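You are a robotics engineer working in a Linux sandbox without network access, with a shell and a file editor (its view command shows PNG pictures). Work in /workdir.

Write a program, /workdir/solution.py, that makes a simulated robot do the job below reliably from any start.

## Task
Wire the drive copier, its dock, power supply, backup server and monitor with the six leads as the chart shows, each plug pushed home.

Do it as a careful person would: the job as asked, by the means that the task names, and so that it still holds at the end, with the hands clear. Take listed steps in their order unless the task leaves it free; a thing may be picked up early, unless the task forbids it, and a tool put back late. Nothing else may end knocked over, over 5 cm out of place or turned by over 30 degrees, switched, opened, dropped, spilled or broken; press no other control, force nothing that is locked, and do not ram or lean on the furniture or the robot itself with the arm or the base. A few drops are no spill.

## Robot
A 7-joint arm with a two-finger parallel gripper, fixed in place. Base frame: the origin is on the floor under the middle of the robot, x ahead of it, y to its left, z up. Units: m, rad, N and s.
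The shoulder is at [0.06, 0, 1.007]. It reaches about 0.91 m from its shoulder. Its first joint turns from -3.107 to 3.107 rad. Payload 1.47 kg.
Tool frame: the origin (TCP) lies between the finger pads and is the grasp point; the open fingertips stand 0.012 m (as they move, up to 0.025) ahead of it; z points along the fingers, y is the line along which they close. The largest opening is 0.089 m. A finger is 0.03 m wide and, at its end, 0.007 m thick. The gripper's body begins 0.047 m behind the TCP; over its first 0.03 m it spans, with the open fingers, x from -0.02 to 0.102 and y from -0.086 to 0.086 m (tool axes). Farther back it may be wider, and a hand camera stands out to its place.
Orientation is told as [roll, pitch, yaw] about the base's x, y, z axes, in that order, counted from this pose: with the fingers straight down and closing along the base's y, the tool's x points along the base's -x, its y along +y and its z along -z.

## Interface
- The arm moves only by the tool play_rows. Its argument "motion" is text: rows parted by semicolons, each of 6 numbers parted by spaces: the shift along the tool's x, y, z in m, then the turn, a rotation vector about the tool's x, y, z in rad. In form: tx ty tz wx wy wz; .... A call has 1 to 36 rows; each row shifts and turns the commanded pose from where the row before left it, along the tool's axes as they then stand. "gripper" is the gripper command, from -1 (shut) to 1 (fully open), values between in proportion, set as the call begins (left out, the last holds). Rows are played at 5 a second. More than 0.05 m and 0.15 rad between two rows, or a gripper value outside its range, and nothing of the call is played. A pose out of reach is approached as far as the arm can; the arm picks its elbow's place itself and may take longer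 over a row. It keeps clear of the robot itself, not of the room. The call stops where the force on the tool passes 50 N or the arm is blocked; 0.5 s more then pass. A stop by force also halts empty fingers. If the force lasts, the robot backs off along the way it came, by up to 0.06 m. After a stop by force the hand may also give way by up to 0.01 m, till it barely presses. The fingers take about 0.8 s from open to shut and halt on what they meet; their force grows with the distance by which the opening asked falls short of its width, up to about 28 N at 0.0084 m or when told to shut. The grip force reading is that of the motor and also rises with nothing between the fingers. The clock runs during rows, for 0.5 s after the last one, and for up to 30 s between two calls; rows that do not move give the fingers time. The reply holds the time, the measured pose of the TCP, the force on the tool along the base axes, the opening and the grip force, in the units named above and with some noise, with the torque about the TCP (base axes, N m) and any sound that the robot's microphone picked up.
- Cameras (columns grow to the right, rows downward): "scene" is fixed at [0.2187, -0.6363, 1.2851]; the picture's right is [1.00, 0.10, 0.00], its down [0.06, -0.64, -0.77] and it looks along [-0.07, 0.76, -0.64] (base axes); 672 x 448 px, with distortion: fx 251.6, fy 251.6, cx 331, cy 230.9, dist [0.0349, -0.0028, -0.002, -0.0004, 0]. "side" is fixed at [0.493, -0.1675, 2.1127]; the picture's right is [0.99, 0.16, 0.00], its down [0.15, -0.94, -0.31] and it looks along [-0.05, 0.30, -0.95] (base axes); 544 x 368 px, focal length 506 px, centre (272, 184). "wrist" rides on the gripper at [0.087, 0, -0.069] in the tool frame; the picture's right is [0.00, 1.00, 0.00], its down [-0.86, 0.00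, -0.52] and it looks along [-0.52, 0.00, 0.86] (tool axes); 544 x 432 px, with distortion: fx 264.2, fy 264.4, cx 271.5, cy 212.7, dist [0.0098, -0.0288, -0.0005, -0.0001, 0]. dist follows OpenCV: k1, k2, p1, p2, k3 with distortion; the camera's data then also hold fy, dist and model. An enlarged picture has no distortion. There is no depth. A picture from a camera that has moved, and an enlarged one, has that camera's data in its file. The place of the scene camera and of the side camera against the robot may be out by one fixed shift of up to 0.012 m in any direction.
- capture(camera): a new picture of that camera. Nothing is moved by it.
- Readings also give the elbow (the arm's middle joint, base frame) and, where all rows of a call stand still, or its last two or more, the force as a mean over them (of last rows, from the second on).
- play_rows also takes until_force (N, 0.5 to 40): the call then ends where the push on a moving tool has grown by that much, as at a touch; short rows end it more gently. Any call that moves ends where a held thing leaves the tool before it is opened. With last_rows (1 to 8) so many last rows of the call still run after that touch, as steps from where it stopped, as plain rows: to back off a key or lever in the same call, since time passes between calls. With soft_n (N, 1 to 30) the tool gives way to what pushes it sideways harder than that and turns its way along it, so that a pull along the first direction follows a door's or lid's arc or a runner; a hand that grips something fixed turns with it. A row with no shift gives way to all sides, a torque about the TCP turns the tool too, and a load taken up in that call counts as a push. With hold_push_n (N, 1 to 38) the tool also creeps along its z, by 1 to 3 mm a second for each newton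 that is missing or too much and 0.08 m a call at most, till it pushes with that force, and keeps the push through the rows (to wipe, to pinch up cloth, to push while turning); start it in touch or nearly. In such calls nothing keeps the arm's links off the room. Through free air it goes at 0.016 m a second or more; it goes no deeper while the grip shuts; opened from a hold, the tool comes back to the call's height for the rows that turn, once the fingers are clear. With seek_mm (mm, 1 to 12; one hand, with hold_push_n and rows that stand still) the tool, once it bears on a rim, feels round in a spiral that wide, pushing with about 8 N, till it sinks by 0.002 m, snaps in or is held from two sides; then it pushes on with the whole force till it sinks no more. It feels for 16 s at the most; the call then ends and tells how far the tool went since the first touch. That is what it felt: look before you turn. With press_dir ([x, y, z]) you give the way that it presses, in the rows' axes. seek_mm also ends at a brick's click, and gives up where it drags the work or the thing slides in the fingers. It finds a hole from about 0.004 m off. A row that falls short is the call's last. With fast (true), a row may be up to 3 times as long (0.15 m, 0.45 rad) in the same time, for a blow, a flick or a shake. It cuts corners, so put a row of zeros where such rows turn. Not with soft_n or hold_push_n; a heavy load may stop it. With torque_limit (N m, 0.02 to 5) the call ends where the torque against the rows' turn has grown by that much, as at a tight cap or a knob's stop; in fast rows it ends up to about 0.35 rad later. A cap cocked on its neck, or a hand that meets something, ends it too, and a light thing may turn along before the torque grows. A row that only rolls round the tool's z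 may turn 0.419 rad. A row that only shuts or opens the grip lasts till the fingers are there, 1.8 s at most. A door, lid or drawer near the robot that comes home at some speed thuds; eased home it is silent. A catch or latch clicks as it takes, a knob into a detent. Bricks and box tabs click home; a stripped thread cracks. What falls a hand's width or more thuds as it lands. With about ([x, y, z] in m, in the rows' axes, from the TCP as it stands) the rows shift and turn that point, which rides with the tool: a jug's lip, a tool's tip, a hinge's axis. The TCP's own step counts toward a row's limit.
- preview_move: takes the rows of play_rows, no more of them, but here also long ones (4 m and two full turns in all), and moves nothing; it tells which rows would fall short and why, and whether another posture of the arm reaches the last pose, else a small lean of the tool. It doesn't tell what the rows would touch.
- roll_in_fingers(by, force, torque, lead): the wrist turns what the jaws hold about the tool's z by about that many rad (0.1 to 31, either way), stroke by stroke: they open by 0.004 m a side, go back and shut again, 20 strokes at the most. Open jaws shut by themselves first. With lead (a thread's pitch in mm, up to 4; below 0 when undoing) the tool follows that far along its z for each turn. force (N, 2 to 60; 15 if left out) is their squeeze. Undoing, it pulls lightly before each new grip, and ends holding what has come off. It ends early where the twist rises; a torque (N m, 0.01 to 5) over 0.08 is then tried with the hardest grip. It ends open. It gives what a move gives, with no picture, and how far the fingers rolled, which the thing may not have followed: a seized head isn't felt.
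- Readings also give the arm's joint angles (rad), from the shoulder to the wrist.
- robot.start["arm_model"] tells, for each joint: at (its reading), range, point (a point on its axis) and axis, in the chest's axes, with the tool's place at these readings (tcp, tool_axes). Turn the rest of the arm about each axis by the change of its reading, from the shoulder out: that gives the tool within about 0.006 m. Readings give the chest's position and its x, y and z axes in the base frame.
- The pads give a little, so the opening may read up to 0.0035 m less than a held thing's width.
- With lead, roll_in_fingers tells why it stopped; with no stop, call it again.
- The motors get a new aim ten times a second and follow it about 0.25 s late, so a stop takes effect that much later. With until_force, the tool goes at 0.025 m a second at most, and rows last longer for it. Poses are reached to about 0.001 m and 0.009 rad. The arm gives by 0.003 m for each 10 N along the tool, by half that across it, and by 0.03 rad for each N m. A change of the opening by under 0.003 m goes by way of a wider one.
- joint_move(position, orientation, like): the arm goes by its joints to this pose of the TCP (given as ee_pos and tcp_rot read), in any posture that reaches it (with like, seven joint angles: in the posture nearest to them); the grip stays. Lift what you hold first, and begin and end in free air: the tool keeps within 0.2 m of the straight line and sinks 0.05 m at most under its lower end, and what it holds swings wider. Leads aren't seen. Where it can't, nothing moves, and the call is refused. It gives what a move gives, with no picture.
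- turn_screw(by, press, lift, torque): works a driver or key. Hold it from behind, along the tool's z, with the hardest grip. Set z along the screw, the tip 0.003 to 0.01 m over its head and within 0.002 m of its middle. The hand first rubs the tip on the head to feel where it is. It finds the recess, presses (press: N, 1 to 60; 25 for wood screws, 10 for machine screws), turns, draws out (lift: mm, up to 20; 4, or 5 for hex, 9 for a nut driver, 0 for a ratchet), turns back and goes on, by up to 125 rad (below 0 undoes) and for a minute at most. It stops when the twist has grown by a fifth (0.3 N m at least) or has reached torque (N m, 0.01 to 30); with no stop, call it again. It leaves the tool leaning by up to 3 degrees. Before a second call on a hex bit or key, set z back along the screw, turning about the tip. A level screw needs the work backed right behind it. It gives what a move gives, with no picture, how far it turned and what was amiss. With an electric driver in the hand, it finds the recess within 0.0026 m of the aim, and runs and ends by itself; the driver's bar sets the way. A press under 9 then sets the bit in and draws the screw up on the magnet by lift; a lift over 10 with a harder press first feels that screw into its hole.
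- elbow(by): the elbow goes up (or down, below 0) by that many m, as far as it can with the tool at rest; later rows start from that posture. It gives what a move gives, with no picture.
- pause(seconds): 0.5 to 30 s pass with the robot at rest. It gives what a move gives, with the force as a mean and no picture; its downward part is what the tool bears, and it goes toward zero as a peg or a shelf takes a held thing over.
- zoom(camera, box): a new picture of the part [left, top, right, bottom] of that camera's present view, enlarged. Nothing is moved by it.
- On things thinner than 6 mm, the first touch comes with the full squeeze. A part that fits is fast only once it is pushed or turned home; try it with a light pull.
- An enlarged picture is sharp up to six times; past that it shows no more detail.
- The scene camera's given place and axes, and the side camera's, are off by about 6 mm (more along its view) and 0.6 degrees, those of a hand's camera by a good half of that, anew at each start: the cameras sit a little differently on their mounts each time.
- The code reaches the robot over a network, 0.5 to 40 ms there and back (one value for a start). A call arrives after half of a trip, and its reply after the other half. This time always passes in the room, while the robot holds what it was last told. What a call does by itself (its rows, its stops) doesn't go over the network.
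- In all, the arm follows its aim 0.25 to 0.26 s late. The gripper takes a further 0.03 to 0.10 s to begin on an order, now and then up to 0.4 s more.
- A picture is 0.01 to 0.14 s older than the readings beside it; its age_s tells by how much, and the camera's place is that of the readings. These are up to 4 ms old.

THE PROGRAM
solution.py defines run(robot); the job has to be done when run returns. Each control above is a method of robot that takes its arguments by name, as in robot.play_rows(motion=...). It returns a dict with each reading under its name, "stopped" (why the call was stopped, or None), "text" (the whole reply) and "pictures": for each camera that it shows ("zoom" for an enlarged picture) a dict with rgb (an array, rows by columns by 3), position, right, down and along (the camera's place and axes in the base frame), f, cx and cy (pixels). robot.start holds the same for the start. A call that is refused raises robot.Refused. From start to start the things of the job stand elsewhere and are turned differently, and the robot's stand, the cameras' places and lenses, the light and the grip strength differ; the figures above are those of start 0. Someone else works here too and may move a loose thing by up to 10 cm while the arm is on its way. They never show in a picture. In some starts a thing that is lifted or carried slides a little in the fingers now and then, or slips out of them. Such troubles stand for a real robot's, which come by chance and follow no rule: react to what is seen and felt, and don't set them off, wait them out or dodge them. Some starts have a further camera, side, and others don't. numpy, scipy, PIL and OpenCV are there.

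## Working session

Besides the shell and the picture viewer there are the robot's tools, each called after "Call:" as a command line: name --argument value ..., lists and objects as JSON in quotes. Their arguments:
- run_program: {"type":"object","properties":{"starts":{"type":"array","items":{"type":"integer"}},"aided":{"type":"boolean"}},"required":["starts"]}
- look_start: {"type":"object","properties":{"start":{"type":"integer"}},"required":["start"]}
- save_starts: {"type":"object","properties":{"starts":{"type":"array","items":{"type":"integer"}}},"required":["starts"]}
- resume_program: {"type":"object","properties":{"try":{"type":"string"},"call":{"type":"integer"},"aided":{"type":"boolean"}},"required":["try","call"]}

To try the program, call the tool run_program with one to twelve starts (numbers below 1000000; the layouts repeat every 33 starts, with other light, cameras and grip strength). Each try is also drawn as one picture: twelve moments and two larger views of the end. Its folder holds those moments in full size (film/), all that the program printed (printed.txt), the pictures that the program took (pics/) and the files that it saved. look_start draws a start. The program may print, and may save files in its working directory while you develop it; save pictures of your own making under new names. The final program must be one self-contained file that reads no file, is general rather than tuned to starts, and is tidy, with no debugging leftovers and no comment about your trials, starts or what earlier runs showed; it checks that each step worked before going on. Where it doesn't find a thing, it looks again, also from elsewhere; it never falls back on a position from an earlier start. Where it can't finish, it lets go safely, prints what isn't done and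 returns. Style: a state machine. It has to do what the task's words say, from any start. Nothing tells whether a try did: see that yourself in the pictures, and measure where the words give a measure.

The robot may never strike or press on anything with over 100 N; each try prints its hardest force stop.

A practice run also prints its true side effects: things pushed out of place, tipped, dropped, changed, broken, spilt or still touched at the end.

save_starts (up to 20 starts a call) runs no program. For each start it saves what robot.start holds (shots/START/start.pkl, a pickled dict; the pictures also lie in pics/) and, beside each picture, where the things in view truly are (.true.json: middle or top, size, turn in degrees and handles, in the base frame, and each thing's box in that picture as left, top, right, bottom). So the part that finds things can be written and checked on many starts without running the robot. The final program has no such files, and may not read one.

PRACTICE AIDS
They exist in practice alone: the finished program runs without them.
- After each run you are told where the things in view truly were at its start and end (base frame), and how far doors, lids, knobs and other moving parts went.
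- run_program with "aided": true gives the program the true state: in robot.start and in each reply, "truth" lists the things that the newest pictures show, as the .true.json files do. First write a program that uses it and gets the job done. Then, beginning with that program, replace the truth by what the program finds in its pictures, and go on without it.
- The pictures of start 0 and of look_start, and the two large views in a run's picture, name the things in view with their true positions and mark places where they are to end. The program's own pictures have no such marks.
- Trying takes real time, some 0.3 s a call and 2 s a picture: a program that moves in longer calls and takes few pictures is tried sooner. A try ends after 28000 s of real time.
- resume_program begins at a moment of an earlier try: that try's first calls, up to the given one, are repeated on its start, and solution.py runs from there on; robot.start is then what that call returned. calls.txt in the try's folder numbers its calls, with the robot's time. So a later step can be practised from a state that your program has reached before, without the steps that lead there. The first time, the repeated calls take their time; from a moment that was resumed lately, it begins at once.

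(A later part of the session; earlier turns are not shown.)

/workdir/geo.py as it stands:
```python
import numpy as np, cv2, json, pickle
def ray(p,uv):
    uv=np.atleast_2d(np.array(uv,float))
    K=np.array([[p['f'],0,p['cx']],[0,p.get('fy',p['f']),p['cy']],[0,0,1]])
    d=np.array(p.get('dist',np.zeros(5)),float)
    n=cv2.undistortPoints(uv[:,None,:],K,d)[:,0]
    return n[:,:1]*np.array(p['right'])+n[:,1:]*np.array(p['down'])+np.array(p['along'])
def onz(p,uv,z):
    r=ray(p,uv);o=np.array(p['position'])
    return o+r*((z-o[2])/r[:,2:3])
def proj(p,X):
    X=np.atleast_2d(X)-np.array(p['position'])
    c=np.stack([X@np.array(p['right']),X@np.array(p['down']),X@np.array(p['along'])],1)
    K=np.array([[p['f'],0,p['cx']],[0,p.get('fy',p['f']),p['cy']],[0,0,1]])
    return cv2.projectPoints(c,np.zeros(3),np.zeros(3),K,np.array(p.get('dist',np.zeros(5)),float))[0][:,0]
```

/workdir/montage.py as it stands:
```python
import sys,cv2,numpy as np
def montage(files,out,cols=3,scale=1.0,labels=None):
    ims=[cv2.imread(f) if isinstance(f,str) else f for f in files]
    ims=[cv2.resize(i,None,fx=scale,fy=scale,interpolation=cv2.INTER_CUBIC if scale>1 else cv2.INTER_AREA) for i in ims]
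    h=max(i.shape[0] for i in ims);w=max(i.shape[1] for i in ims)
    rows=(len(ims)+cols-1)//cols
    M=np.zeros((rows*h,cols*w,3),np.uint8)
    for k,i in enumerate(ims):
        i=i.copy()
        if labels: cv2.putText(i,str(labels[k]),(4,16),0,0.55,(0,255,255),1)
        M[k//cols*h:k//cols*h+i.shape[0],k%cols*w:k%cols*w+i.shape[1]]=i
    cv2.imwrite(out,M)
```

View /workdir/v/a.png

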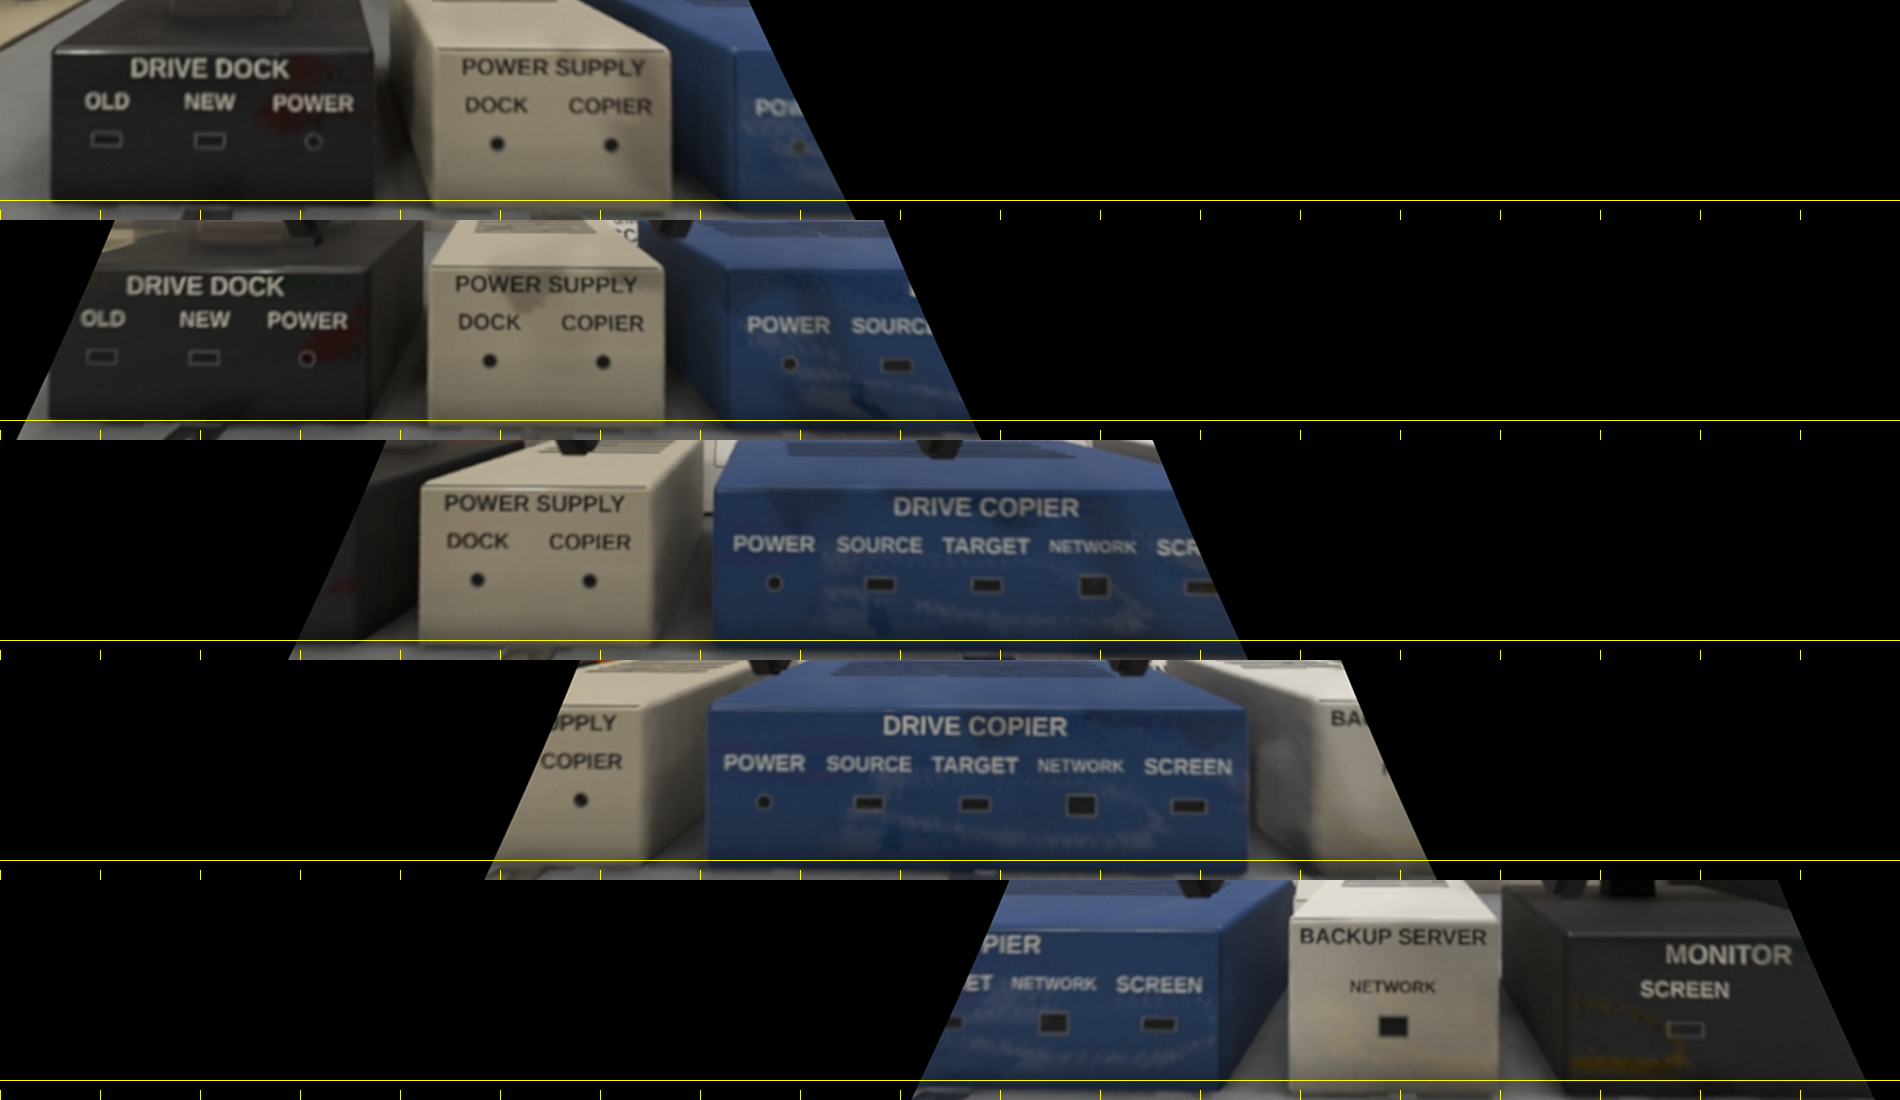

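```bash
cd /workdir; cat > layouts.py <<'E'
from geo import *
from scipy.optimize import minimize
def blue(rgb):
    h=cv2.cvtColor(cv2.GaussianBlur(rgb,(0,0),0.8),cv2.COLOR_RGB2HSV).astype(int)
    return ((h[...,0]>100)&(h[...,0]<120)&(h[...,1]>90)&(h[...,2]>25)).astype(np.uint8)
def boxpts(x,w=0.255,d=0.11,h=0.076):
    n=np.array([np.cos(x[2]),np.sin(x[2]),0]);u=np.array([n[1],-n[0],0])
    return np.array([np.r_[x[:2],.74]+a*u*w/2+b*d*n+[0,0,c*h] for a in(-1,1) for b in(0,1) for c in(0,1)])
out={}
for s in range(33):
    d=pickle.load(open(f'shots/{s}/start.pkl','rb'));p=d['pictures']['side']
    m=blue(p['rgb']);m=cv2.morphologyEx(m,cv2.MORPH_CLOSE,np.ones((5,5)))
    k,lab,st,ce=cv2.connectedComponentsWithStats(m)
    best=None
    for i in range(1,k):
        c=onz(p,ce[i],0.79)[0]
        if np.linalg.norm(c[:2])<1.0 and (best is None or st[i,4]>st[best,4]): best=i
    m=(lab==best);c=onz(p,ce[best],0.79)[0]
    def cost(x):
        uv=proj(p,boxpts(x));M=np.zeros(m.shape,np.uint8)
        cv2.fillConvexPoly(M,cv2.convexHull((uv*16).astype(np.int32)),255,cv2.LINE_AA,4)
        M=M/255.
        return -(M*m).sum()/(M.sum()+m.sum()-(M*m).sum())
    R=[]
    for y in np.radians([-45,0,45,90]):
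        x0=np.r_[c[0]-.055*np.cos(y),c[1]-.055*np.sin(y),y]
        R.append(minimize(cost,x0,method='Nelder-Mead',options=dict(initial_simplex=x0+np.r_[np.zeros((1,3)),np.diag([.02,.02,.2])])))
    r=min([r for r in R if r.x[0]*np.cos(r.x[2])+r.x[1]*np.sin(r.x[2])>0.3],key=lambda r:r.fun);x=r.x
    n=np.array([np.cos(x[2]),np.sin(x[2])]);u=np.array([n[1],-n[0]])
    sh=np.array([.06,0])-x[:2]
    T={}
    for cam in ['scene','side','wrist']:
        for t in json.load(open(f'shots/{s}/pics/000_{cam}.true.json'))['things']:
            if 'plug' in t['name']: T[(t['name'],tuple(t['centre']))]=t
    txt=''
    for col in ['red','green','white','black','yellow']:
        P=np.array([t['centre'][:2] for t in T.values() if col in t['name']]).mean(0)-x[:2]
        yaw=[t['yaw'] for t in T.values() if col in t['name']][0]
        txt+=' %s(%.2f,%.2f,%d)'%(col[0],P@u,P@n,(yaw-np.degrees(x[2])+90)%180-90)
    print(s,np.round(x[:2],3),'yaw %.1f iou %.2f'%(np.degrees(x[2]),-r.fun),'shoulder u %.3f n %.3f'%(sh@u,sh@n),txt,np.round(d['joint angles'],1))
    out[s]=x
pickle.dump(out,open('layouts.pkl','wb'))
E
python3 layouts.py
```

```text
0 [0.604 0.371] yaw 44.8 iou 0.92 shoulder u -0.121 n -0.647  r(-0.33,-0.11,9) g(-0.43,-0.22,0) w(-0.05,-0.07,3) b(0.07,-0.24,13) y(0.20,-0.09,34) [ 1.2 -0.7 -0.6  2.1 -0.4  1.6 -2.5]
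1 [ 0.542 -0.276] yaw 2.1 iou 0.82 shoulder u -0.294 n -0.471  r(-0.31,-0.08,-11) g(-0.49,-0.16,-4) w(-0.02,-0.12,-6) b(-0.10,-0.18,-26) y(0.21,-0.12,23) [-0.9  0.  -0.   1.8  0.   1.3  2.2]
2 [0.639 0.178] yaw 44.5 iou 0.95 shoulder u -0.280 n -0.537  r(-0.37,-0.14,36) g(-0.46,-0.22,-14) w(0.06,-0.08,35) b(-0.10,-0.20,-6) y(0.18,-0.09,1) [-0.9 -0.2  0.5  2.1  0.1  1.2  2.7]
3 [0.673 0.216] yaw 45.3 iou 0.88 shoulder u -0.283 n -0.585  r(-0.38,-0.08,-16) g(-0.32,-0.21,10) w(0.00,-0.12,23) b(-0.18,-0.09,7) y(0.19,-0.07,-23) [ 0.8  0.   0.   1.8 -0.   1.3 -2.4]
4 [0.644 0.319] yaw 46.2 iou 0.81 shoulder u -0.200 n -0.634  r(-0.39,-0.07,0) g(-0.35,-0.20,6) w(-0.07,-0.09,-15) b(-0.05,-0.23,20) y(0.04,-0.20,-3) [ 0.6 -0.1 -0.   1.9  0.   1.3 -2.6]
5 [0.657 0.314] yaw 50.2 iou 0.74 shoulder u -0.258 n -0.623  r(-0.38,-0.08,1) g(-0.50,-0.10,-21) w(-0.02,-0.09,-14) b(-0.10,-0.21,2) y(0.23,-0.11,-29) [ 0.9 -0.5  0.   2.3  0.   1.3 -2.2]
6 [0.527 0.313] yaw 46.9 iou 0.78 shoulder u -0.127 n -0.547  r(-0.32,-0.06,-6) g(-0.36,-0.20,1) w(-0.05,-0.12,-20) b(-0.20,-0.15,16) y(0.20,-0.11,-7) [ 1.4 -0.8 -0.9  2.2 -0.6  1.5 -2.4]
7 [0.628 0.273] yaw 49.9 iou 0.67 shoulder u -0.258 n -0.575  r(-0.36,-0.09,4) g(-0.46,-0.19,-34) w(-0.13,-0.06,2) b(-0.09,-0.24,-22) y(0.18,-0.13,17) [ 1.5 -0.7 -0.9  2.  -0.5  1.6 -2.5]
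8 [0.565 0.278] yaw 44.4 iou 0.81 shoulder u -0.154 n -0.556  r(-0.33,-0.12,19) g(-0.40,-0.21,29) w(-0.03,-0.11,28) b(-0.05,-0.25,12) y(0.19,-0.10,15) [ 1.2 -0.3 -0.   2.  -0.   1.5 -1.9]
9 [0.606 0.293] yaw 44.5 iou 0.87 shoulder u -0.174 n -0.595  r(-0.44,-0.08,-21) g(-0.51,-0.15,10) w(0.01,-0.09,33) b(-0.09,-0.10,30) y(0.16,-0.07,-21) [ 1.3 -0.3 -0.   2.1 -0.   1.4 -1.9]
10 [ 0.547 -0.327] yaw 0.8 iou 0.97 shoulder u -0.333 n -0.482  r(-0.43,-0.10,23) g(-0.38,-0.23,-18) w(0.02,-0.10,-34) b(0.01,-0.23,-18) y(0.15,-0.12,28) [ 1.4  1.2 -2.1  2.1  1.   1.8  2.3]
11 [0.532 0.306] yaw 54.8 iou 0.63 shoulder u -0.210 n -0.522  r(-0.40,-0.06,-15) g(-0.53,-0.03,-20) w(-0.10,-0.09,-43) b(-0.07,-0.24,10) y(0.16,-0.12,-5) [ 1.3 -0.7 -1.   1.9 -0.6  1.7 -2.7]
12 [0.648 0.25 ] yaw 41.2 iou 0.67 shoulder u -0.200 n -0.607  r(-0.38,-0.10,3) g(-0.36,-0.25,33) w(-0.13,-0.10,10) b(0.11,-0.23,-24) y(0.20,-0.09,-7) [ 1.3 -0.2 -0.7  1.8 -0.1  1.5 -2.6]
13 [0.536 0.285] yaw 45.0 iou 0.95 shoulder u -0.135 n -0.538  r(-0.34,-0.10,-14) g(-0.46,-0.15,29) w(-0.02,-0.13,34) b(-0.09,-0.24,-13) y(0.15,-0.08,21) [ 1.2 -0.1  0.   1.9  0.   1.4 -2. ]
14 [0.541 0.294] yaw 45.0 iou 0.95 shoulder u -0.132 n -0.548  r(-0.48,-0.09,21) g(-0.43,-0.24,29) w(-0.00,-0.16,-1) b(-0.10,-0.18,-6) y(0.16,-0.09,16) [ 1.4 -1.1 -0.8  2.2 -0.7  1.8 -2.4]
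15 [ 0.542 -0.321] yaw -0.2 iou 0.94 shoulder u -0.319 n -0.483  r(-0.31,-0.08,4) g(-0.37,-0.21,8) w(0.02,-0.15,6) b(-0.02,-0.24,-10) y(0.23,-0.11,33) [-0.8 -0.3  0.4  2.1  0.1  1.3  2.7]
16 [0.533 0.373] yaw 44.0 iou 0.87 shoulder u -0.060 n -0.599  r(-0.31,-0.10,39) g(-0.46,-0.13,-27) w(-0.01,-0.11,18) b(0.01,-0.21,11) y(0.19,-0.09,18) [ 1.5 -0.3  0.   2.   0.   1.4 -1.6]
17 [0.606 0.312] yaw 51.4 iou 0.66 shoulder u -0.233 n -0.584  r(-0.43,-0.10,-41) g(-0.41,-0.19,-2) w(0.03,-0.13,-44) b(-0.09,-0.23,-36) y(0.15,-0.14,-15) [ 1.2 -0.6 -0.6  2.1 -0.3  1.5 -2.4]
18 [0.6   0.244] yaw 46.9 iou 0.72 shoulder u -0.228 n -0.547  r(-0.37,-0.10,-3) g(-0.37,-0.20,-9) w(-0.10,-0.13,24) b(0.00,-0.16,0) y(0.21,-0.10,-36) [ 1.2 -0.3 -0.6  2.1 -0.1  1.3 -2.5]
19 [0.611 0.368] yaw 44.3 iou 0.86 shoulder u -0.121 n -0.651  r(-0.39,-0.14,14) g(-0.47,-0.23,-24) w(0.03,-0.14,-28) b(-0.09,-0.14,7) y(0.16,-0.11,-20) [ 1.2 -0.2  0.   1.9  0.   1.5 -1.9]
20 [0.559 0.285] yaw 44.3 iou 0.74 shoulder u -0.145 n -0.556  r(-0.39,-0.11,-2) g(-0.33,-0.21,8) w(-0.03,-0.11,-6) b(0.05,-0.25,-37) y(0.18,-0.12,5) [-0.7 -0.3  0.3  2.   0.1  1.4  2.7]
21 [0.649 0.254] yaw 46.7 iou 0.60 shoulder u -0.254 n -0.589  r(-0.55,-0.13,25) g(-0.51,-0.24,36) w(-0.19,-0.13,-5) b(-0.30,-0.19,-10) y(0.08,-0.17,1) [ 1.4 -0.9 -0.8  2.1 -0.6  1.7 -2.5]
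22 [0.524 0.364] yaw 44.7 iou 0.79 shoulder u -0.067 n -0.586  r(-0.48,-0.05,18) g(-0.35,-0.14,-4) w(-0.02,-0.13,32) b(-0.04,-0.24,8) y(0.14,-0.06,7) [ 1.   0.1  0.   1.8  0.   1.3 -2.1]
23 [0.606 0.284] yaw 47.8 iou 0.75 shoulder u -0.214 n -0.577  r(-0.42,-0.05,34) g(-0.48,-0.11,-3) w(-0.11,-0.06,16) b(-0.05,-0.22,-32) y(0.16,-0.08,-21) [ 0.7 -0.2 -0.1  2.  -0.   1.3 -2.5]
24 [0.538 0.299] yaw 40.4 iou 0.51 shoulder u -0.082 n -0.558  r(-0.42,-0.11,9) g(-0.40,-0.27,27) w(0.04,-0.14,-7) b(0.09,-0.25,5) y(0.25,-0.09,-9) [ 1.1 -0.3 -0.   2.1 -0.   1.4 -2.1]
25 [ 0.584 -0.375] yaw 2.9 iou 0.61 shoulder u -0.401 n -0.505  r(-0.54,-0.11,20) g(-0.53,-0.24,21) w(-0.11,-0.16,8) b(-0.16,-0.27,-17) y(0.03,-0.14,11) [-1.3 -0.3  0.   2.1  0.   1.3  1.9]
26 [0.541 0.339] yaw 47.6 iou 0.73 shoulder u -0.127 n -0.574  r(-0.35,-0.08,-12) g(-0.46,-0.06,-13) w(0.01,-0.14,11) b(-0.04,-0.22,-7) y(0.19,-0.09,25) [ 1.3 -1.  -1.   2.2 -0.7  1.6 -2.6]
27 [0.53  0.433] yaw 43.4 iou 0.83 shoulder u -0.009 n -0.639  r(-0.33,-0.10,0) g(-0.47,-0.18,3) w(-0.04,-0.08,21) b(-0.02,-0.20,-9) y(0.19,-0.06,-10) [ 1.6 -0.3  0.   2.1  0.   1.4 -1.5]
28 [0.616 0.357] yaw 39.7 iou 0.67 shoulder u -0.080 n -0.656  r(-0.37,-0.13,-2) g(-0.45,-0.20,28) w(0.01,-0.11,29) b(0.10,-0.23,29) y(0.28,-0.09,21) [ 1.4 -0.2  0.   2.1  0.   1.3 -1.7]
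29 [0.64  0.309] yaw 49.4 iou 0.69 shoulder u -0.239 n -0.612  r(-0.33,-0.02,-10) g(-0.45,-0.17,-4) w(-0.10,-0.10,24) b(-0.02,-0.08,-9) y(0.15,-0.10,-5) [ 1.2 -0.7 -0.6  2.2 -0.4  1.5 -2.4]
30 [0.79  0.209] yaw 49.0 iou 0.56 shoulder u -0.414 n -0.637  r(-0.62,-0.10,1) g(-0.62,-0.23,-15) w(-0.11,-0.15,-19) b(-0.18,-0.29,-12) y(0.00,-0.18,-5) [ 0.7  0.   0.   1.8 -0.   1.3 -2.4]
31 [0.572 0.257] yaw 44.7 iou 0.84 shoulder u -0.178 n -0.545  r(-0.44,-0.08,34) g(-0.38,-0.20,-7) w(-0.06,-0.09,13) b(-0.02,-0.24,-19) y(0.22,-0.10,4) [ 1.2 -0.3 -0.   2.2 -0.   1.3 -1.9]
32 [0.616 0.28 ] yaw 47.8 iou 0.81 shoulder u -0.223 n -0.581  r(-0.37,-0.10,-3) g(-0.40,-0.19,-8) w(0.02,-0.07,27) b(0.04,-0.21,30) y(0.22,-0.09,2) [ 1.5 -0.7 -0.9  2.1 -0.5  1.5 -2.4]
```

```bash
cd /workdir; cat > kin.py <<'E'
import numpy as np, pickle
from scipy.spatial.transform import Rotation as Rot
R0=np.diag([-1.,1,-1])
def skew(a): return np.array([[0,-a[2],a[1]],[a[2],0,-a[0]],[-a[1],a[0],0]])
class Kin:
    def __init__(s,start):
        m=start['arm_model'];s.at=np.array(m['at']);s.lim=np.array(m['range'])
        c=np.array(start['chest position'])
        s.pt=np.array(m['point'])+c;s.ax=np.array(m['axis']);s.ax/=np.linalg.norm(s.ax,axis=1)[:,None]
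        s.tcp=np.array(m['tcp'])+c;s.R=np.array(m['tool_axes']).T
        s.K=[skew(a) for a in s.ax];s.K2=[k@k for k in s.K]
    def fk(s,q):
        R=np.eye(3);t=np.zeros(3);P=[];A=[]
        for i,d in enumerate(q-s.at):
            P.append(R@s.pt[i]+t);A.append(R@s.ax[i])
            Ri=np.eye(3)+np.sin(d)*s.K[i]+(1-np.cos(d))*s.K2[i]
            t=t+R@(s.pt[i]-Ri@s.pt[i]);R=R@Ri
        return R@s.tcp+t,R@s.R,np.array(P),np.array(A)
    def ik(s,p,R,q,it=80,pref=None):
        q=np.array(q,float)
        for k in range(it):
            x,Rx,P,A=s.fk(q)
            e=np.r_[p-x,0.3*Rot.from_matrix(R@Rx.T).as_rotvec()]
            if np.linalg.norm(e)<1e-4 and (pref is None or k>20): break
            J=np.r_[np.cross(A,x-P).T,0.3*A.T]
            Ji=J.T@np.linalg.inv(J@J.T+1e-4*np.eye(6))
            dq=Ji@e
            if pref is not None and k<20: dq+=0.3*(np.eye(7)-Ji@J)@(pref-q)
            dq*=min(1,0.3/np.abs(dq).max())
            q=np.clip(q+dq,s.lim[:,0],s.lim[:,1])
        return q,np.linalg.norm(e)
E
python3 - <<'E'
from kin import *
import sys
st=pickle.load(open('shots/0/start.pkl','rb'));K=Kin(st)
x,R,P,A=K.fk(np.zeros(7));print(x,R.round(3),P.round(4),A.round(3))
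for s in [1,5,10,25]:
    d=pickle.load(open(f'shots/{s}/start.pkl','rb'))
    x,R,P,A=K.fk(np.array(d['joint angles']));print(x-d['ee_pos'],P[3],d['elbow'],np.array(d['arm_model']['range']).ravel())
def tool(yaw,tilt,top):
    R=Rot.from_euler('z',yaw).as_matrix()@Rot.from_euler('y',-tilt).as_matrix()@R0
    return R@np.diag([-1,-1,1]) if top else R
lay=pickle.load(open('layouts.pkl','rb'))
S=np.array([0.06,0,1.007])
for s in [0,1,2,3,4,8,9,10,13,15,16,19,27,31]:
    x=lay[s];n=np.array([np.cos(x[2]),np.sin(x[2]),0]);u=np.array([n[1],-n[0],0])
    out=''
    for name,du in [('mon',0.348),('srv',0.208),('old',-0.43)]:
        out+=name+': '
        for tilt in [0,20,30,45,60,70]:
            R=tool(x[2],np.radians(tilt),True)
            p=np.r_[x[:2],0.77]+du*u-0.018*n-0.017*R[:,2]
            F=p-0.2468*R[:,2]-S;al=F@R[:,2];pe=np.linalg.norm(F-al*R[:,2])-0.076
            out+='%.3f '%np.hypot(al,pe)
    print(s,out)
E
```

```text
[-4.09934098e-02 -1.15874149e-04  1.88933110e+00] [[-1. -0. -0.]
 [ 0. -1. -0.]
 [-0. -0.  1.]] [[ 6.0100e-02  0.0000e+00  1.0071e+00]
 [ 6.0100e-02  0.0000e+00  1.0071e+00]
 [ 6.0100e-02 -0.0000e+00  1.3001e+00]
 [ 1.1260e-01 -1.0000e-04  1.3001e+00]
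 [ 3.5000e-02 -1.0000e-04  1.6425e+00]
 [ 3.5000e-02 -1.0000e-04  1.6425e+00]
 [-4.1000e-02 -1.0000e-04  1.7395e+00]] [[ 0.  0.  1.]
 [ 0.  1.  0.]
 [-0. -0.  1.]
 [ 0.  1.  0.]
 [-0. -0.  1.]
 [ 0.  1.  0.]
 [-0. -0.  1.]]
[-4.04579394e-04  8.67599295e-05  4.30075327e-04] [ 0.09861776 -0.05202689  1.29760737] [0.0987, -0.0518, 1.2971] [-3.05433  3.05433 -2.02458  2.05949 -3.05433  3.05433 -0.05236  3.15905
 -3.05433  3.05433 -1.65806  3.10669 -3.05433  3.05433]
[1.08062730e-04 9.57752024e-05 5.24282329e-05] [ 0.00384579 -0.06972736  1.29092814] [0.0014, -0.0683, 1.2915] [-3.05433  3.05433 -2.02458  2.05949 -3.05433  3.05433 -0.05236  3.15905
 -3.05433  3.05433 -1.65806  3.10669 -3.05433  3.05433]
[1.64809181e-04 2.21952806e-05 4.65617919e-04] [0.14037694 0.25340812 1.14097912] [0.1397, 0.2529, 1.1404] [-3.05433  3.05433 -2.02458  2.05949 -3.05433  3.05433 -0.05236  3.15905
 -3.05433  3.05433 -1.65806  3.10669 -3.05433  3.05433]
[ 2.19347955e-06 -1.11263524e-04  1.66093122e-06] [0.04721039 0.04280798 1.30135527] [0.0471, 0.0427, 1.3009] [-3.05433  3.05433 -2.02458  2.05949 -3.05433  3.05433 -0.05236  3.15905
 -3.05433  3.05433 -1.65806  3.10669 -3.05433  3.05433]
0 mon: 0.709 0.641 0.614 0.584 0.569 0.567 srv: 0.634 0.559 0.528 0.497 0.482 0.480 old: 0.626 0.549 0.518 0.487 0.472 0.470 
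1 mon: 0.710 0.662 0.644 0.625 0.618 0.619 srv: 0.601 0.545 0.523 0.501 0.493 0.494 old: 0.398 0.316 0.285 0.259 0.255 0.255 
2 mon: 0.739 0.686 0.665 0.643 0.632 0.632 srv: 0.637 0.576 0.552 0.526 0.515 0.514 old: 0.465 0.383 0.351 0.322 0.316 0.316 
3 mon: 0.773 0.717 0.695 0.670 0.658 0.657 srv: 0.675 0.611 0.586 0.558 0.545 0.544 old: 0.510 0.427 0.395 0.364 0.357 0.358 
4 mon: 0.749 0.686 0.661 0.633 0.619 0.616 srv: 0.664 0.593 0.564 0.534 0.519 0.517 old: 0.582 0.502 0.470 0.438 0.426 0.425 
8 mon: 0.660 0.598 0.574 0.548 0.536 0.535 srv: 0.573 0.502 0.474 0.446 0.433 0.432 old: 0.529 0.453 0.423 0.394 0.382 0.381 
9 mon: 0.702 0.639 0.614 0.588 0.574 0.573 srv: 0.616 0.545 0.517 0.487 0.474 0.472 old: 0.556 0.478 0.447 0.416 0.403 0.402 
10 mon: 0.749 0.702 0.684 0.666 0.658 0.659 srv: 0.638 0.583 0.562 0.541 0.532 0.533 old: 0.399 0.315 0.283 0.257 0.258 0.256 
13 mon: 0.634 0.572 0.548 0.523 0.511 0.511 srv: 0.547 0.477 0.449 0.420 0.408 0.408 old: 0.522 0.448 0.419 0.390 0.378 0.378 
15 mon: 0.738 0.690 0.672 0.653 0.645 0.646 srv: 0.628 0.572 0.551 0.529 0.520 0.521 old: 0.403 0.319 0.288 0.262 0.260 0.260 
16 mon: 0.634 0.565 0.537 0.508 0.494 0.492 srv: 0.564 0.487 0.456 0.425 0.412 0.411 old: 0.614 0.542 0.513 0.483 0.470 0.468 
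19 mon: 0.713 0.644 0.617 0.587 0.572 0.570 srv: 0.638 0.563 0.532 0.501 0.486 0.484 old: 0.629 0.552 0.522 0.490 0.476 0.474 
27 mon: 0.641 0.567 0.537 0.506 0.492 0.489 srv: 0.582 0.501 0.469 0.437 0.426 0.425 old: 0.675 0.604 0.576 0.546 0.531 0.529 
31 mon: 0.669 0.609 0.586 0.561 0.549 0.549 srv: 0.578 0.509 0.482 0.455 0.442 0.442 old: 0.509 0.432 0.402 0.372 0.361 0.361 
```

```bash
cd /workdir; cat > x_base.py <<'E'
import numpy as np, cv2, pickle, time
from scipy.spatial.transform import Rotation as Rot
np.set_printoptions(suppress=True,linewidth=200,precision=4)
R0=np.diag([-1.,1,-1]); UP=np.array([0,0,1.])
def rot_of(rpy): return Rot.from_euler('xyz',rpy).as_matrix()@R0
def rpy_of(R): return Rot.from_matrix(R@R0).as_euler('xyz')
def tool(yaw,tilt=0.,roll=0.): return Rot.from_euler('z',yaw).as_matrix()@Rot.from_euler('x',roll).as_matrix()@Rot.from_euler('y',-tilt).as_matrix()@np.diag([1.,-1,-1])
class Arm:
    def __init__(s,robot):
        s.r=robot; s.note(robot.start); s.log=[]; s.cp=s.p.copy(); s.cR=s.R.copy()
    def note(s,r):
        s.last=r; s.p=np.array(r['ee_pos']); s.R=rot_of(r['tcp_rot']); return r
    def rows(s,p,R,step=0.04,turn=0.12):
        w=Rot.from_matrix(s.cR.T@R).as_rotvec()
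        n=max(1,int(np.ceil(max(np.linalg.norm(p-s.cp)/step,np.linalg.norm(w)/turn))))
        out=[];Rc=s.cR.copy()
        for i in range(n):
            out.append(np.r_[Rc.T@(p-s.cp)/n,w/n]); Rc=Rc@Rot.from_rotvec(w/n).as_matrix()
        return out
    def play(s,rows,**k):
        for i in range(0,len(rows),36):
            r=s.note(s.r.play_rows(motion='; '.join(' '.join('%.6f'%v for v in x) for x in rows[i:i+36]),**k))
        return r
    def say(s,tag):
        r=s.last
        extra=[l for l in r['text'].split('\n') if l.split(':')[0] not in ('time','ee_pos','tcp_rot','force','ft_torque','width','grip_force','joint angles','elbow','chest position','chest axes') and 'joints allow' not in l]
        print(tag,'t',r['time'],'err mm',np.round((s.p-s.cp)*1e3,2),np.round(Rot.from_matrix(s.cR.T@s.R).as_rotvec(),4),r['stopped'],'F',r['force'],'T',r['ft_torque'],'w',r['width'],r['grip_force'],'q',np.round(r['joint angles'],2),extra)
    def go(s,p,R,step=0.04,still=0,tag='go',**k):
        p=np.array(p,float)
        r=s.play(s.rows(p,R,step)+[np.zeros(6)]*still,**k); s.cp=p.copy(); s.cR=R.copy()
        s.say(tag)
        return r
    def pause(s,t=0.5):
        s.note(s.r.pause(seconds=t)); s.say('pause')
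    def jump(s,p,R,like):
        s.note(s.r.joint_move(position=list(map(float,p)),orientation=list(map(float,rpy_of(R))),like=list(map(float,like)))); s.cp=np.array(p); s.cR=R.copy(); s.say('jump')
    def pic(s,tag,box=None,camera='wrist'):
        r=s.r.capture(camera=camera) if box is None else s.r.zoom(camera=camera,box=box)
        p=list(r['pictures'].values())[0]
        s.log.append((tag,p,{k:v for k,v in r.items() if k!='pictures'},s.p.copy(),s.R.copy()))
        return p
    def save(s): pickle.dump(s.log,open('log.pkl','wb'))
E
cat x_base.py > solution.py; cat >> solution.py <<'E'
def run(robot):
    A=Arm(robot)
    yaw=np.radians(45); n=np.array([np.cos(yaw),np.sin(yaw),0]); u=np.array([n[1],-n[0],0]); z=UP
    C=np.array([0.604,0.371,0.74])
    A.jump(C-0.2*n+0.25*z,tool(yaw,1.0),[0.6,0,0,1.9,0,0.3,0]); print(A.last['text'])
    A.pause();A.pause();A.pic('over')
    for k,d in enumerate([-0.38,-0.21,0,0.2,0.3]):
        A.go(C+d*u-0.13*n+0.07*z,tool(yaw,1.1))
        A.pause();A.pause()
        A.pic('dev%d'%k)
    A.go(C-0.13*n+0.1*z,tool(yaw,1.05));A.pause()
    for i in range(4):
        A.go(A.cp+0.0005*u,A.cR,tag='small')
    for i in range(4):
        A.go(A.cp+0.0005*z,A.cR,tag='small')
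    for i in range(3):
        A.go(A.cp,A.cR@Rot.from_rotvec([0,0,0.005]).as_matrix(),tag='rot')
    A.go(A.cp,A.cR,gripper=-0.1,still=4)
    for name,c,a in [('red',[0.275,0.507],144),('white',[0.505,0.338],138),('black',[0.473,0.131],148),('purple',[0.5385,0.085],115),('yellow',[0.676,0.146],169)]:
        a=np.radians(a); d=np.array([np.cos(a),np.sin(a),0])
        R=tool(a,0.6)
        A.go(np.r_[c,0.74+0.05]-0.03*d,R,still=2,tag=name)
        A.pic(name)
        p=A.log[-1][1]; X=np.r_[c,0.746]-p['position']; x=p['cx']+p['f']*(X@p['right'])/(X@p['along']); y=p['cy']+p['f']*(X@p['down'])/(X@p['along'])
        A.pic(name+'z',[int(x-70),int(y-56),int(x+70),int(y+56)])
        A.go(A.cp+0.05*z,R)
    A.save()
E
```

```text
(no output)
```

Call:
run_program --starts '[0]'

```text
start 0: the program crashed; ended at 56 s after 57 calls; force stops 0; side effects: none; picture: runs/004_start0/film.png
truly, at the start (base frame, m): red lead middle [0.399, 0.411, 0.742]; red plug middle [0.275, 0.507, 0.745], turned 54.0 degrees; red plug middle [0.306, 0.549, 0.745], turned 54.0 degrees; green lead middle [0.256, 0.407, 0.742]; green plug middle [0.125, 0.501, 0.745], turned 45.0 degrees; green plug middle [0.162, 0.538, 0.745], turned 45.0 degrees; white lead middle [0.596, 0.291, 0.743]; white plug middle [0.505, 0.338, 0.746], turned 48.0 degrees; white plug middle [0.54, 0.377, 0.746], turned 48.0 degrees; black lead middle [0.549, 0.138, 0.745]; black plug middle [0.473, 0.131, 0.746], turned 58.0 degrees; black plug middle [0.501, 0.175, 0.746], turned 58.0 degrees; yellow lead middle [0.776, 0.113, 0.743]; yellow plug middle [0.676, 0.146, 0.746], turned 79.0 degrees; yellow plug middle [0.686, 0.197, 0.746], turned 79.0 degrees; purple lead middle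 [0.618, -0.024, 0.743]
truly, at the end (base frame, m): red lead middle [0.399, 0.411, 0.742]; red plug middle [0.275, 0.507, 0.745], turned 54.0 degrees; red plug middle [0.306, 0.549, 0.745], turned 54.0 degrees; green lead middle [0.256, 0.407, 0.742]; green plug middle [0.125, 0.501, 0.745], turned 45.0 degrees; green plug middle [0.162, 0.538, 0.745], turned 45.0 degrees; white lead middle [0.596, 0.291, 0.743]; white plug middle [0.505, 0.338, 0.746], turned 48.0 degrees; white plug middle [0.54, 0.377, 0.746], turned 48.0 degrees; black lead middle [0.549, 0.138, 0.745]; black plug middle [0.473, 0.131, 0.746], turned 58.0 degrees; black plug middle [0.501, 0.175, 0.746], turned 58.0 degrees; yellow lead middle [0.776, 0.113, 0.743]; yellow plug middle [0.676, 0.146, 0.746], turned 79.0 degrees; yellow plug middle [0.686, 0.197, 0.746], turned 79.0 degrees; purple lead middle [0.618, -0.024, 0.743]
, -0.03, 0.02] w 0.04 0.0 q [ 1.2   1.09 -0.75  1.18 -1.9  -1.47  0.92] []
white t 46.5 err mm [-67.49  48.17  13.5 ] [ 0.0148  0.0011 -0.0289] None F [0.3, -0.1, 0.1] T [0.01, 0.01, -0.01] w 0.04 0.1 q [ 0.61  1.46 -0.69  0.42 -1.92 -1.67  1.  ] ['out of reach, approached as far as the arm can: row 6 (row 6: joint 6 at its end (1 is at the shoulder); short by 0.013 m and 0.0 rad)']
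go t 47.7 err mm [-68.79  46.87  12.2 ] [ 0.0128  0.0011 -0.0289] None F [0.0, -0.5, -0.9] T [-0.02, -0.03, 0.02] w 0.04 0.2 q [ 0.6   1.29 -0.45  0.56 -2.17 -1.65  1.02] []
black t 49.8 err mm [-61.14  46.6   12.9 ] [ 0.0068 -0.0029 -0.026 ] None F [-0.3, 0.1, -0.3] T [0.03, 0.04, 0.0] w 0.04 0.0 q [ 0.38  0.94 -0.36  1.42 -2.51 -1.4   0.32] ['mean force: [0.16, -0.63, -0.35]']
go t 50.8 err mm [-63.44  47.    12.6 ] [ 0.0088 -0.0029 -0.026 ] None F [-0.3, -0.4, -0.7] T [-0.01, 0.05, -0.01] w 0.04 0.1 q [ 0.4   0.85 -0.38  1.44 -2.53 -1.48  0.36] []
purple t 52.8 err mm [-60.18  48.99  13.8 ] [ 0.0126  0.     -0.0243] None F [0.7, 0.2, 0.3] T [0.03, 0.02, -0.01] w 0.04 0.1 q [ 0.19  0.91 -0.4   1.49 -2.3  -1.32  0.54] ['mean force: [-0.04, -0.15, -0.32]']
go t 53.8 err mm [-59.98  49.29  13.  ] [ 0.0146 -0.001  -0.0243] None F [-0.9, -0.2, 0.3] T [0.0, -0.01, -0.02] w 0.04 0.1 q [ 0.22  0.82 -0.43  1.48 -2.33 -1.4   0.6 ] []
yellow t 55.8 err mm [-166.05   -5.18   47.4 ] [-0.3505 -0.0027  0.5029] None F [0.6, -0.5, -0.4] T [0.02, 0.0, -0.02] w 0.04 0.0 q [ 0.    1.3   0.27  0.56 -2.92 -1.66  0.91] ['out of reach, approached as far as the arm can: row 3 (row 3: joint 6 at its end (1 is at the shoulder); short by 0.01 m and 0.052 rad)']
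Traceback (most recent call last):
  File "solution.py", line 67, in run
    A.pic(name+'z',[int(x-70),int(y-56),int(x+70),int(y+56)])
    ~~~~~^^^^^^^^^^^^^^^^^^^^^^^^^^^^^^^^^^^^^^^^^^^^^^^^^^^^
  File "solution.py", line 38, in pic
    r=s.r.capture(camera=camera) if box is None else s.r.zoom(camera=camera,box=box)
                                                     ~~~~~~~~^^^^^^^^^^^^^^^^^^^^^^^
Refused: 447 is not a number from 0 to 432
```

```bash
cd /workdir; cut -c1-330 runs/004_start0/printed.txt | head -70; python3 -c "
from montage import *
import glob
F=sorted(glob.glob('runs/004_start0/pics/0*.png'))[3:]
montage(F[:12],'v/a.png',4,0.9,[f[-13:] for f in F])
"
```

```text
jump t 2.8 err mm [ 0.02  0.42 -0.4 ] [0.0035 0.005  0.001 ] None F [0.0, 0.0, -0.3] T [-0.01, 0.02, -0.02] w 0.0889 0.1 q [ 1.42 -0.56 -0.92  2.83  0.26 -0.31 -0.72] []
time: 2.8
ee_pos: [0.4626, 0.23, 0.9896]
tcp_rot: [-0.005, 1.005, -2.358]
force: [0.0, 0.0, -0.3]
ft_torque: [-0.01, 0.02, -0.02]
width: 0.0889
grip_force: 0.1
joint angles: [1.424, -0.565, -0.916, 2.834, 0.258, -0.312, -0.717]
elbow: [0.0808, -0.1344, 1.2696]
chest position: [0.0001, -0.0, 1.0071]
chest axes: [[1.0, 0.0, 0.0], [0.0, 1.0, 0.0], [0.0, 0.0, 1.0]]
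pause t 3.9 err mm [ 0.12  0.32 -0.3 ] [ 0.001   0.003  -0.0006] None F [0.4, -0.1, -0.2] T [-0.03, -0.01, 0.03] w 0.0889 0.0 q [ 1.42 -0.56 -0.92  2.83  0.26 -0.31 -0.72] ['mean force: [-0.08, 0.14, 0.06]']
pause t 4.9 err mm [ 0.12  0.32 -0.3 ] [ 0.001   0.003  -0.0006] None F [0.8, 0.3, -0.1] T [-0.02, 0.0, 0.01] w 0.0889 0.1 q [ 1.42 -0.56 -0.92  2.83  0.26 -0.31 -0.72] ['mean force: [-0.41, 0.17, 0.21]']
go t 8.3 err mm [-0.88 -0.98  1.3 ] [0.0004 0.     0.0049] None F [0.0, -0.7, -0.6] T [0.0, -0.01, -0.01] w 0.0889 0.0 q [ 2.16  0.89 -0.63  2.3   0.73 -0.7   0.35] []
pause t 9.3 err mm [-0.38 -0.78  0.9 ] [0.0012 0.     0.004 ] None F [-0.4, -0.9, -0.1] T [0.06, -0.02, -0.02] w 0.0889 0.0 q [ 2.15  0.89 -0.63  2.3   0.73 -0.7   0.35] ['mean force: [0.0, -0.13, -0.14]']
pause t 10.4 err mm [-0.38 -0.78  0.9 ] [0.0012 0.     0.004 ] None F [-0.2, -0.3, 0.2] T [0.01, 0.0, 0.01] w 0.0889 0.0 q [ 2.15  0.89 -0.63  2.3   0.73 -0.7   0.35] ['mean force: [0.31, -0.21, -0.07]']
go t 11.9 err mm [-1.68  0.93 -0.6 ] [0.0022 0.     0.004 ] None F [0.1, 0.1, -0.5] T [0.02, -0.01, -0.01] w 0.0889 0.1 q [ 1.72  0.82 -0.65  2.57  0.17 -1.08  0.54] []
pause t 12.9 err mm [-1.38  1.33 -0.3 ] [0.0012 0.     0.004 ] None F [0.0, 1.5, 0.2] T [0.02, -0.01, -0.01] w 0.0889 0.0 q [ 1.72  0.82 -0.65  2.57  0.17 -1.08  0.54] ['mean force: [0.1, 0.02, -0.23]']
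pause t 14.0 err mm [-1.38  1.23 -0.3 ] [0.0012 0.     0.004 ] None F [0.8, 0.0, 0.1] T [-0.01, -0.01, 0.02] w 0.0889 0.1 q [ 1.72  0.82 -0.65  2.57  0.17 -1.08  0.54] ['mean force: [0.09, 0.25, -0.12]']
go t 15.8 err mm [-1.78 -0.78 -1.3 ] [0.0022 0.001  0.004 ] None F [1.0, 0.1, 0.5] T [0.05, -0.03, 0.01] w 0.0889 0.0 q [ 1.12  0.98 -0.83  2.43 -0.44 -1.39  0.63] []
pause t 16.8 err mm [-1.98 -0.88 -1.3 ] [0.0012 0.     0.004 ] None F [0.0, 0.8, 1.0] T [-0.04, -0.06, 0.03] w 0.0889 0.1 q [ 1.12  0.98 -0.83  2.43 -0.44 -1.39  0.63] ['mean force: [-0.04, -0.25, 0.23]']
pause t 17.8 err mm [-1.98 -0.88 -1.3 ] [0.0012 0.     0.004 ] None F [1.1, -0.4, 0.1] T [0.04, 0.03, -0.03] w 0.0889 0.1 q [ 1.12  0.98 -0.83  2.43 -0.44 -1.39  0.63] ['mean force: [-0.04, 0.05, -0.05]']
go t 19.6 err mm [ 0.9  -0.95  0.2 ] [0.0044 0.     0.0049] None F [0.0, -0.2, -0.3] T [0.01, 0.05, 0.0] w 0.0889 0.1 q [ 0.57  1.18 -0.89  1.85 -0.79 -1.44  0.83] []
pause t 20.6 err mm [ 0.8  -1.45  0.9 ] [0.0002 0.     0.004 ] None F [-0.9, -0.9, -0.6] T [0.01, 0.0, 0.02] w 0.0889 0.1 q [ 0.57  1.18 -0.89  1.86 -0.79 -1.44  0.82] ['mean force: [0.01, 0.02, 0.1]']
pause t 21.6 err mm [ 0.8  -1.35  0.8 ] [0.0002 0.     0.004 ] None F [0.3, -0.7, -0.2] T [-0.02, 0.01, 0.0] w 0.0889 0.1 q [ 0.57  1.18 -0.89  1.86 -0.79 -1.44  0.82] ['mean force: [-0.02, 0.15, -0.2]']
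go t 22.8 err mm [-0.01  0.56 -0.8 ] [0.0044 0.     0.0049] None F [-0.1, -1.2, -0.5] T [0.02, 0.02, 0.02] w 0.0889 0.0 q [ 0.27  1.32 -0.88  1.37 -0.9  -1.38  1.01] []
pause t 23.8 err mm [-0.11  0.16 -0.6 ] [0.0012 0.     0.004 ] None F [-0.4, 0.6, 0.0] T [0.03, 0.0, 0.0] w 0.0889 0.1 q [ 0.27  1.32 -0.88  1.38 -0.9  -1.38  1.  ] ['mean force: [0.25, -0.05, 0.13]']
pause t 24.8 err mm [-0.11  0.16 -0.5 ] [0.0012 0.     0.004 ] None F [0.0, 0.5, 0.1] T [-0.04, -0.02, -0.02] w 0.0889 0.1 q [ 0.27  1.32 -0.88  1.38 -0.9  -1.38  1.  ] ['mean force: [0.1, -0.01, 0.09]']
go t 27.7 err mm [ 0.32 -1.88 -0.7 ] [0.0004 0.006  0.0009] None F [0.5, -0.6, 0.4] T [-0.02, -0.02, -0.01] w 0.0889 0.0 q [ 1.21  0.88 -0.97  2.46 -0.57 -1.3   0.71] []
pause t 28.8 err mm [ 0.22 -1.98 -0.8 ] [0.0004 0.006  0.0009] None F [-0.2, 0.7, 0.2] T [-0.02, 0.01, -0.01] w 0.0889 0.1 q [ 1.21  0.88 -0.97  2.46 -0.57 -1.3   0.71] ['mean force: [0.03, 0.11, -0.19]']
small t 30.2 err mm [-0.13 -1.72 -0.8 ] [0.0004 0.006  0.0009] None F [-0.4, -0.3, 0.0] T [-0.02, 0.01, 0.01] w 0.0889 0.0 q [ 1.21  0.88 -0.96  2.46 -0.57 -1.3   0.71] []
small t 30.9 err mm [-0.58 -1.27  0.2 ] [0.0004 0.006  0.0009] None F [0.0, -1.0, -0.2] T [0.0, 0.01, -0.02] w 0.0889 0.1 q [ 1.21  0.88 -0.97  2.46 -0.58 -1.3   0.71] []
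small t 31.7 err mm [ 0.16 -0.62  0.2 ] [0.0004 0.006  0.0009] None F [0.0, 0.7, 0.2] T [0.02, 0.01, -0.01] w 0.0889 0.0 q [ 1.21  0.88 -0.97  2.46 -0.58 -1.3   0.71] []
small t 32.4 err mm [-0.19 -0.36  0.1 ] [0.0004 0.006  0.0009] None F [0.1, 0.0, 0.5] T [0.02, 0.01, 0.01] w 0.0889 0.0 q [ 1.21  0.88 -0.97  2.46 -0.58 -1.3   0.71] []
small t 33.1 err mm [-0.19 -0.26 -0.3 ] [0.0004 0.006  0.0009] None F [-0.7, -0.1, -0.4] T [0.02, 0.01, -0.01] w 0.0889 0.0 q [ 1.21  0.88 -0.97  2.46 -0.58 -1.3   0.71] []
small t 33.9 err mm [-0.29 -0.56  0.2 ] [0.0004 0.006  0.0009] None F [1.0, -0.1, 0.4] T [-0.01, -0.03, 0.02] w 0.0889 0.1 q [ 1.21  0.88 -0.97  2.46 -0.58 -1.3   0.71] []
small t 34.6 err mm [-0.29 -0.46 -0.3 ] [0.0004 0.006  0.0009] None F [-0.1, 0.4, 0.8] T [-0.02, 0.05, 0.02] w 0.0889 0.0 q [ 1.21  0.88 -0.97  2.46 -0.58 -1.3   0.71] []
small t 35.3 err mm [ 0.71 -0.06  0.1 ] [0.0004 0.006  0.0009] None F [0.8, 0.1, 0.2] T [-0.01, 0.0, -0.01] w 0.0889 0.0 q [ 1.21  0.88 -0.97  2.46 -0.58 -1.29  0.71] []
rot t 36.0 err mm [ 0.81 -0.26  0.1 ] [ 0.0019 -0.001   0.0014] None F [0.1, 0.0, -0.4] T [-0.03, 0.03, 0.01] w 0.0889 0.2 q [ 1.21  0.87 -0.97  2.45 -0.6  -1.28  0.72] []
rot t 36.8 err mm [ 0.81 -0.16  0.2 ] [ 0.0036 -0.001  -0.0046] None F [-0.4, -0.3, 0.3] T [0.02, 0.0, 0.02] w 0.0889 0.1 q [ 1.21  0.87 -0.97  2.45 -0.6  -1.28  0.72] []
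rot t 37.5 err mm [0.31 0.44 0.2 ] [ 0.0021  0.0042 -0.0003] None F [-0.4, 0.3, 0.7] T [-0.03, 0.01, -0.02] w 0.0889 0.1 q [ 1.21  0.87 -0.97  2.46 -0.59 -1.29  0.72] []
go t 39.8 err mm [ 0.41 -0.26  0.  ] [ 0.0001  0.0042 -0.0003] None F [0.2, -0.6, -0.7] T [0.01, -0.02, 0.01] w 0.04 0.0 q [ 1.2   0.87 -0.97  2.46 -0.59 -1.29  0.72] ['mean force: [-0.15, 0.1, 0.01]']
red t 43.8 err mm [-0.47 -0.97 -1.2 ] [-0.0007 -0.001  -0.0019] None F [-0.1, -0.1, 0.2] T [0.01, 0.0, -0.02] w 0.04 0.0 q [ 1.21  1.19 -0.78  1.18 -1.8  -1.45  0.85] ['mean force: [-0.33, -0.01, 0.1]']
go t 44.7 err mm [-0.57 -1.07 -1.2 ] [-0.0007 -0.001  -0.0019] None F [-0.3, 0.4, -0.6] T [0.02, -0.03, 0.02] w 0.04 0.0 q [ 1.2   1.09 -0.75  1.18 -1.9  -1.47  0.92] []
white t 46.5 err mm [-67.49  48.17  13.5 ] [ 0.0148  0.0011 -0.0289] None F [0.3, -0.1, 0.1] T [0.01, 0.01, -0.01] w 0.04 0.1 q [ 0.61  1.46 -0.69  0.42 -1.92 -1.67  1.  ] ['out of reach, approached as far as the arm can: row 6 (row 6: joint 6 at its end (1 is at the shoulder); short by 0.013 m and 0.0 rad)']
go t 47.7 err mm [-68.79  46.87  12.2 ] [ 0.0128  0.0011 -0.0289] None F [0.0, -0.5, -0.9] T [-0.02, -0.03, 0.02] w 0.04 0.2 q [ 0.6   1.29 -0.45  0.56 -2.17 -1.65  1.02] []
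black t 49.8 err mm [-61.14  46.6   12.9 ] [ 0.0068 -0.0029 -0.026 ] None F [-0.3, 0.1, -0.3] T [0.03, 0.04, 0.0] w 0.04 0.0 q [ 0.38  0.94 -0.36  1.42 -2.51 -1.4   0.32] ['mean force: [0.16, -0.63, -0.35]']
go t 50.8 err mm [-63.44  47.    12.6 ] [ 0.0088 -0.0029 -0.026 ] None F [-0.3, -0.4, -0.7] T [-0.01, 0.05, -0.01] w 0.04 0.1 q [ 0.4   0.85 -0.38  1.44 -2.53 -1.48  0.36] []
purple t 52.8 err mm [-60.18  48.99  13.8 ] [ 0.0126  0.     -0.0243] None F [0.7, 0.2, 0.3] T [0.03, 0.02, -0.01] w 0.04 0.1 q [ 0.19  0.91 -0.4   1.49 -2.3  -1.32  0.54] ['mean force: [-0.04, -0.15, -0.32]']
go t 53.8 err mm [-59.98  49.29  13.  ] [ 0.0146 -0.001  -0.0243] None F [-0.9, -0.2, 0.3] T [0.0, -0.01, -0.02] w 0.04 0.1 q [ 0.22  0.82 -0.43  1.48 -2.33 -1.4   0.6 ] []
yellow t 55.8 err mm [-166.05   -5.18   47.4 ] [-0.3505 -0.0027  0.5029] None F [0.6, -0.5, -0.4] T [0.02, 0.0, -0.02] w 0.04 0.0 q [ 0.    1.3   0.27  0.56 -2.92 -1.66  0.91] ['out of reach, approached as far as the arm can: row 3 (row 3: joint 6 at its end (1 is at the shoulder); short by 0.01 m and 0.052 rad)']
Traceback (most recent call last):
  File "solution.py", line 67, in run
    A.pic(name+'z',[int(x-70),int(y-56),int(x+70),int(y+56)])
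    ~~~~~^^^^^^^^^^^^^^^^^^^^^^^^^^^^^^^^^^^^^^^^^^^^^^^^^^^^
  File "solution.py", line 38, in pic
    r=s.r.capture(camera=camera) if box is None else s.r.zoom(camera=camera,box=box)
                                                     ~~~~~~~~^^^^^^^^^^^^^^^^^^^^^^^
Refused: 447 is not a number from 0 to 432
```

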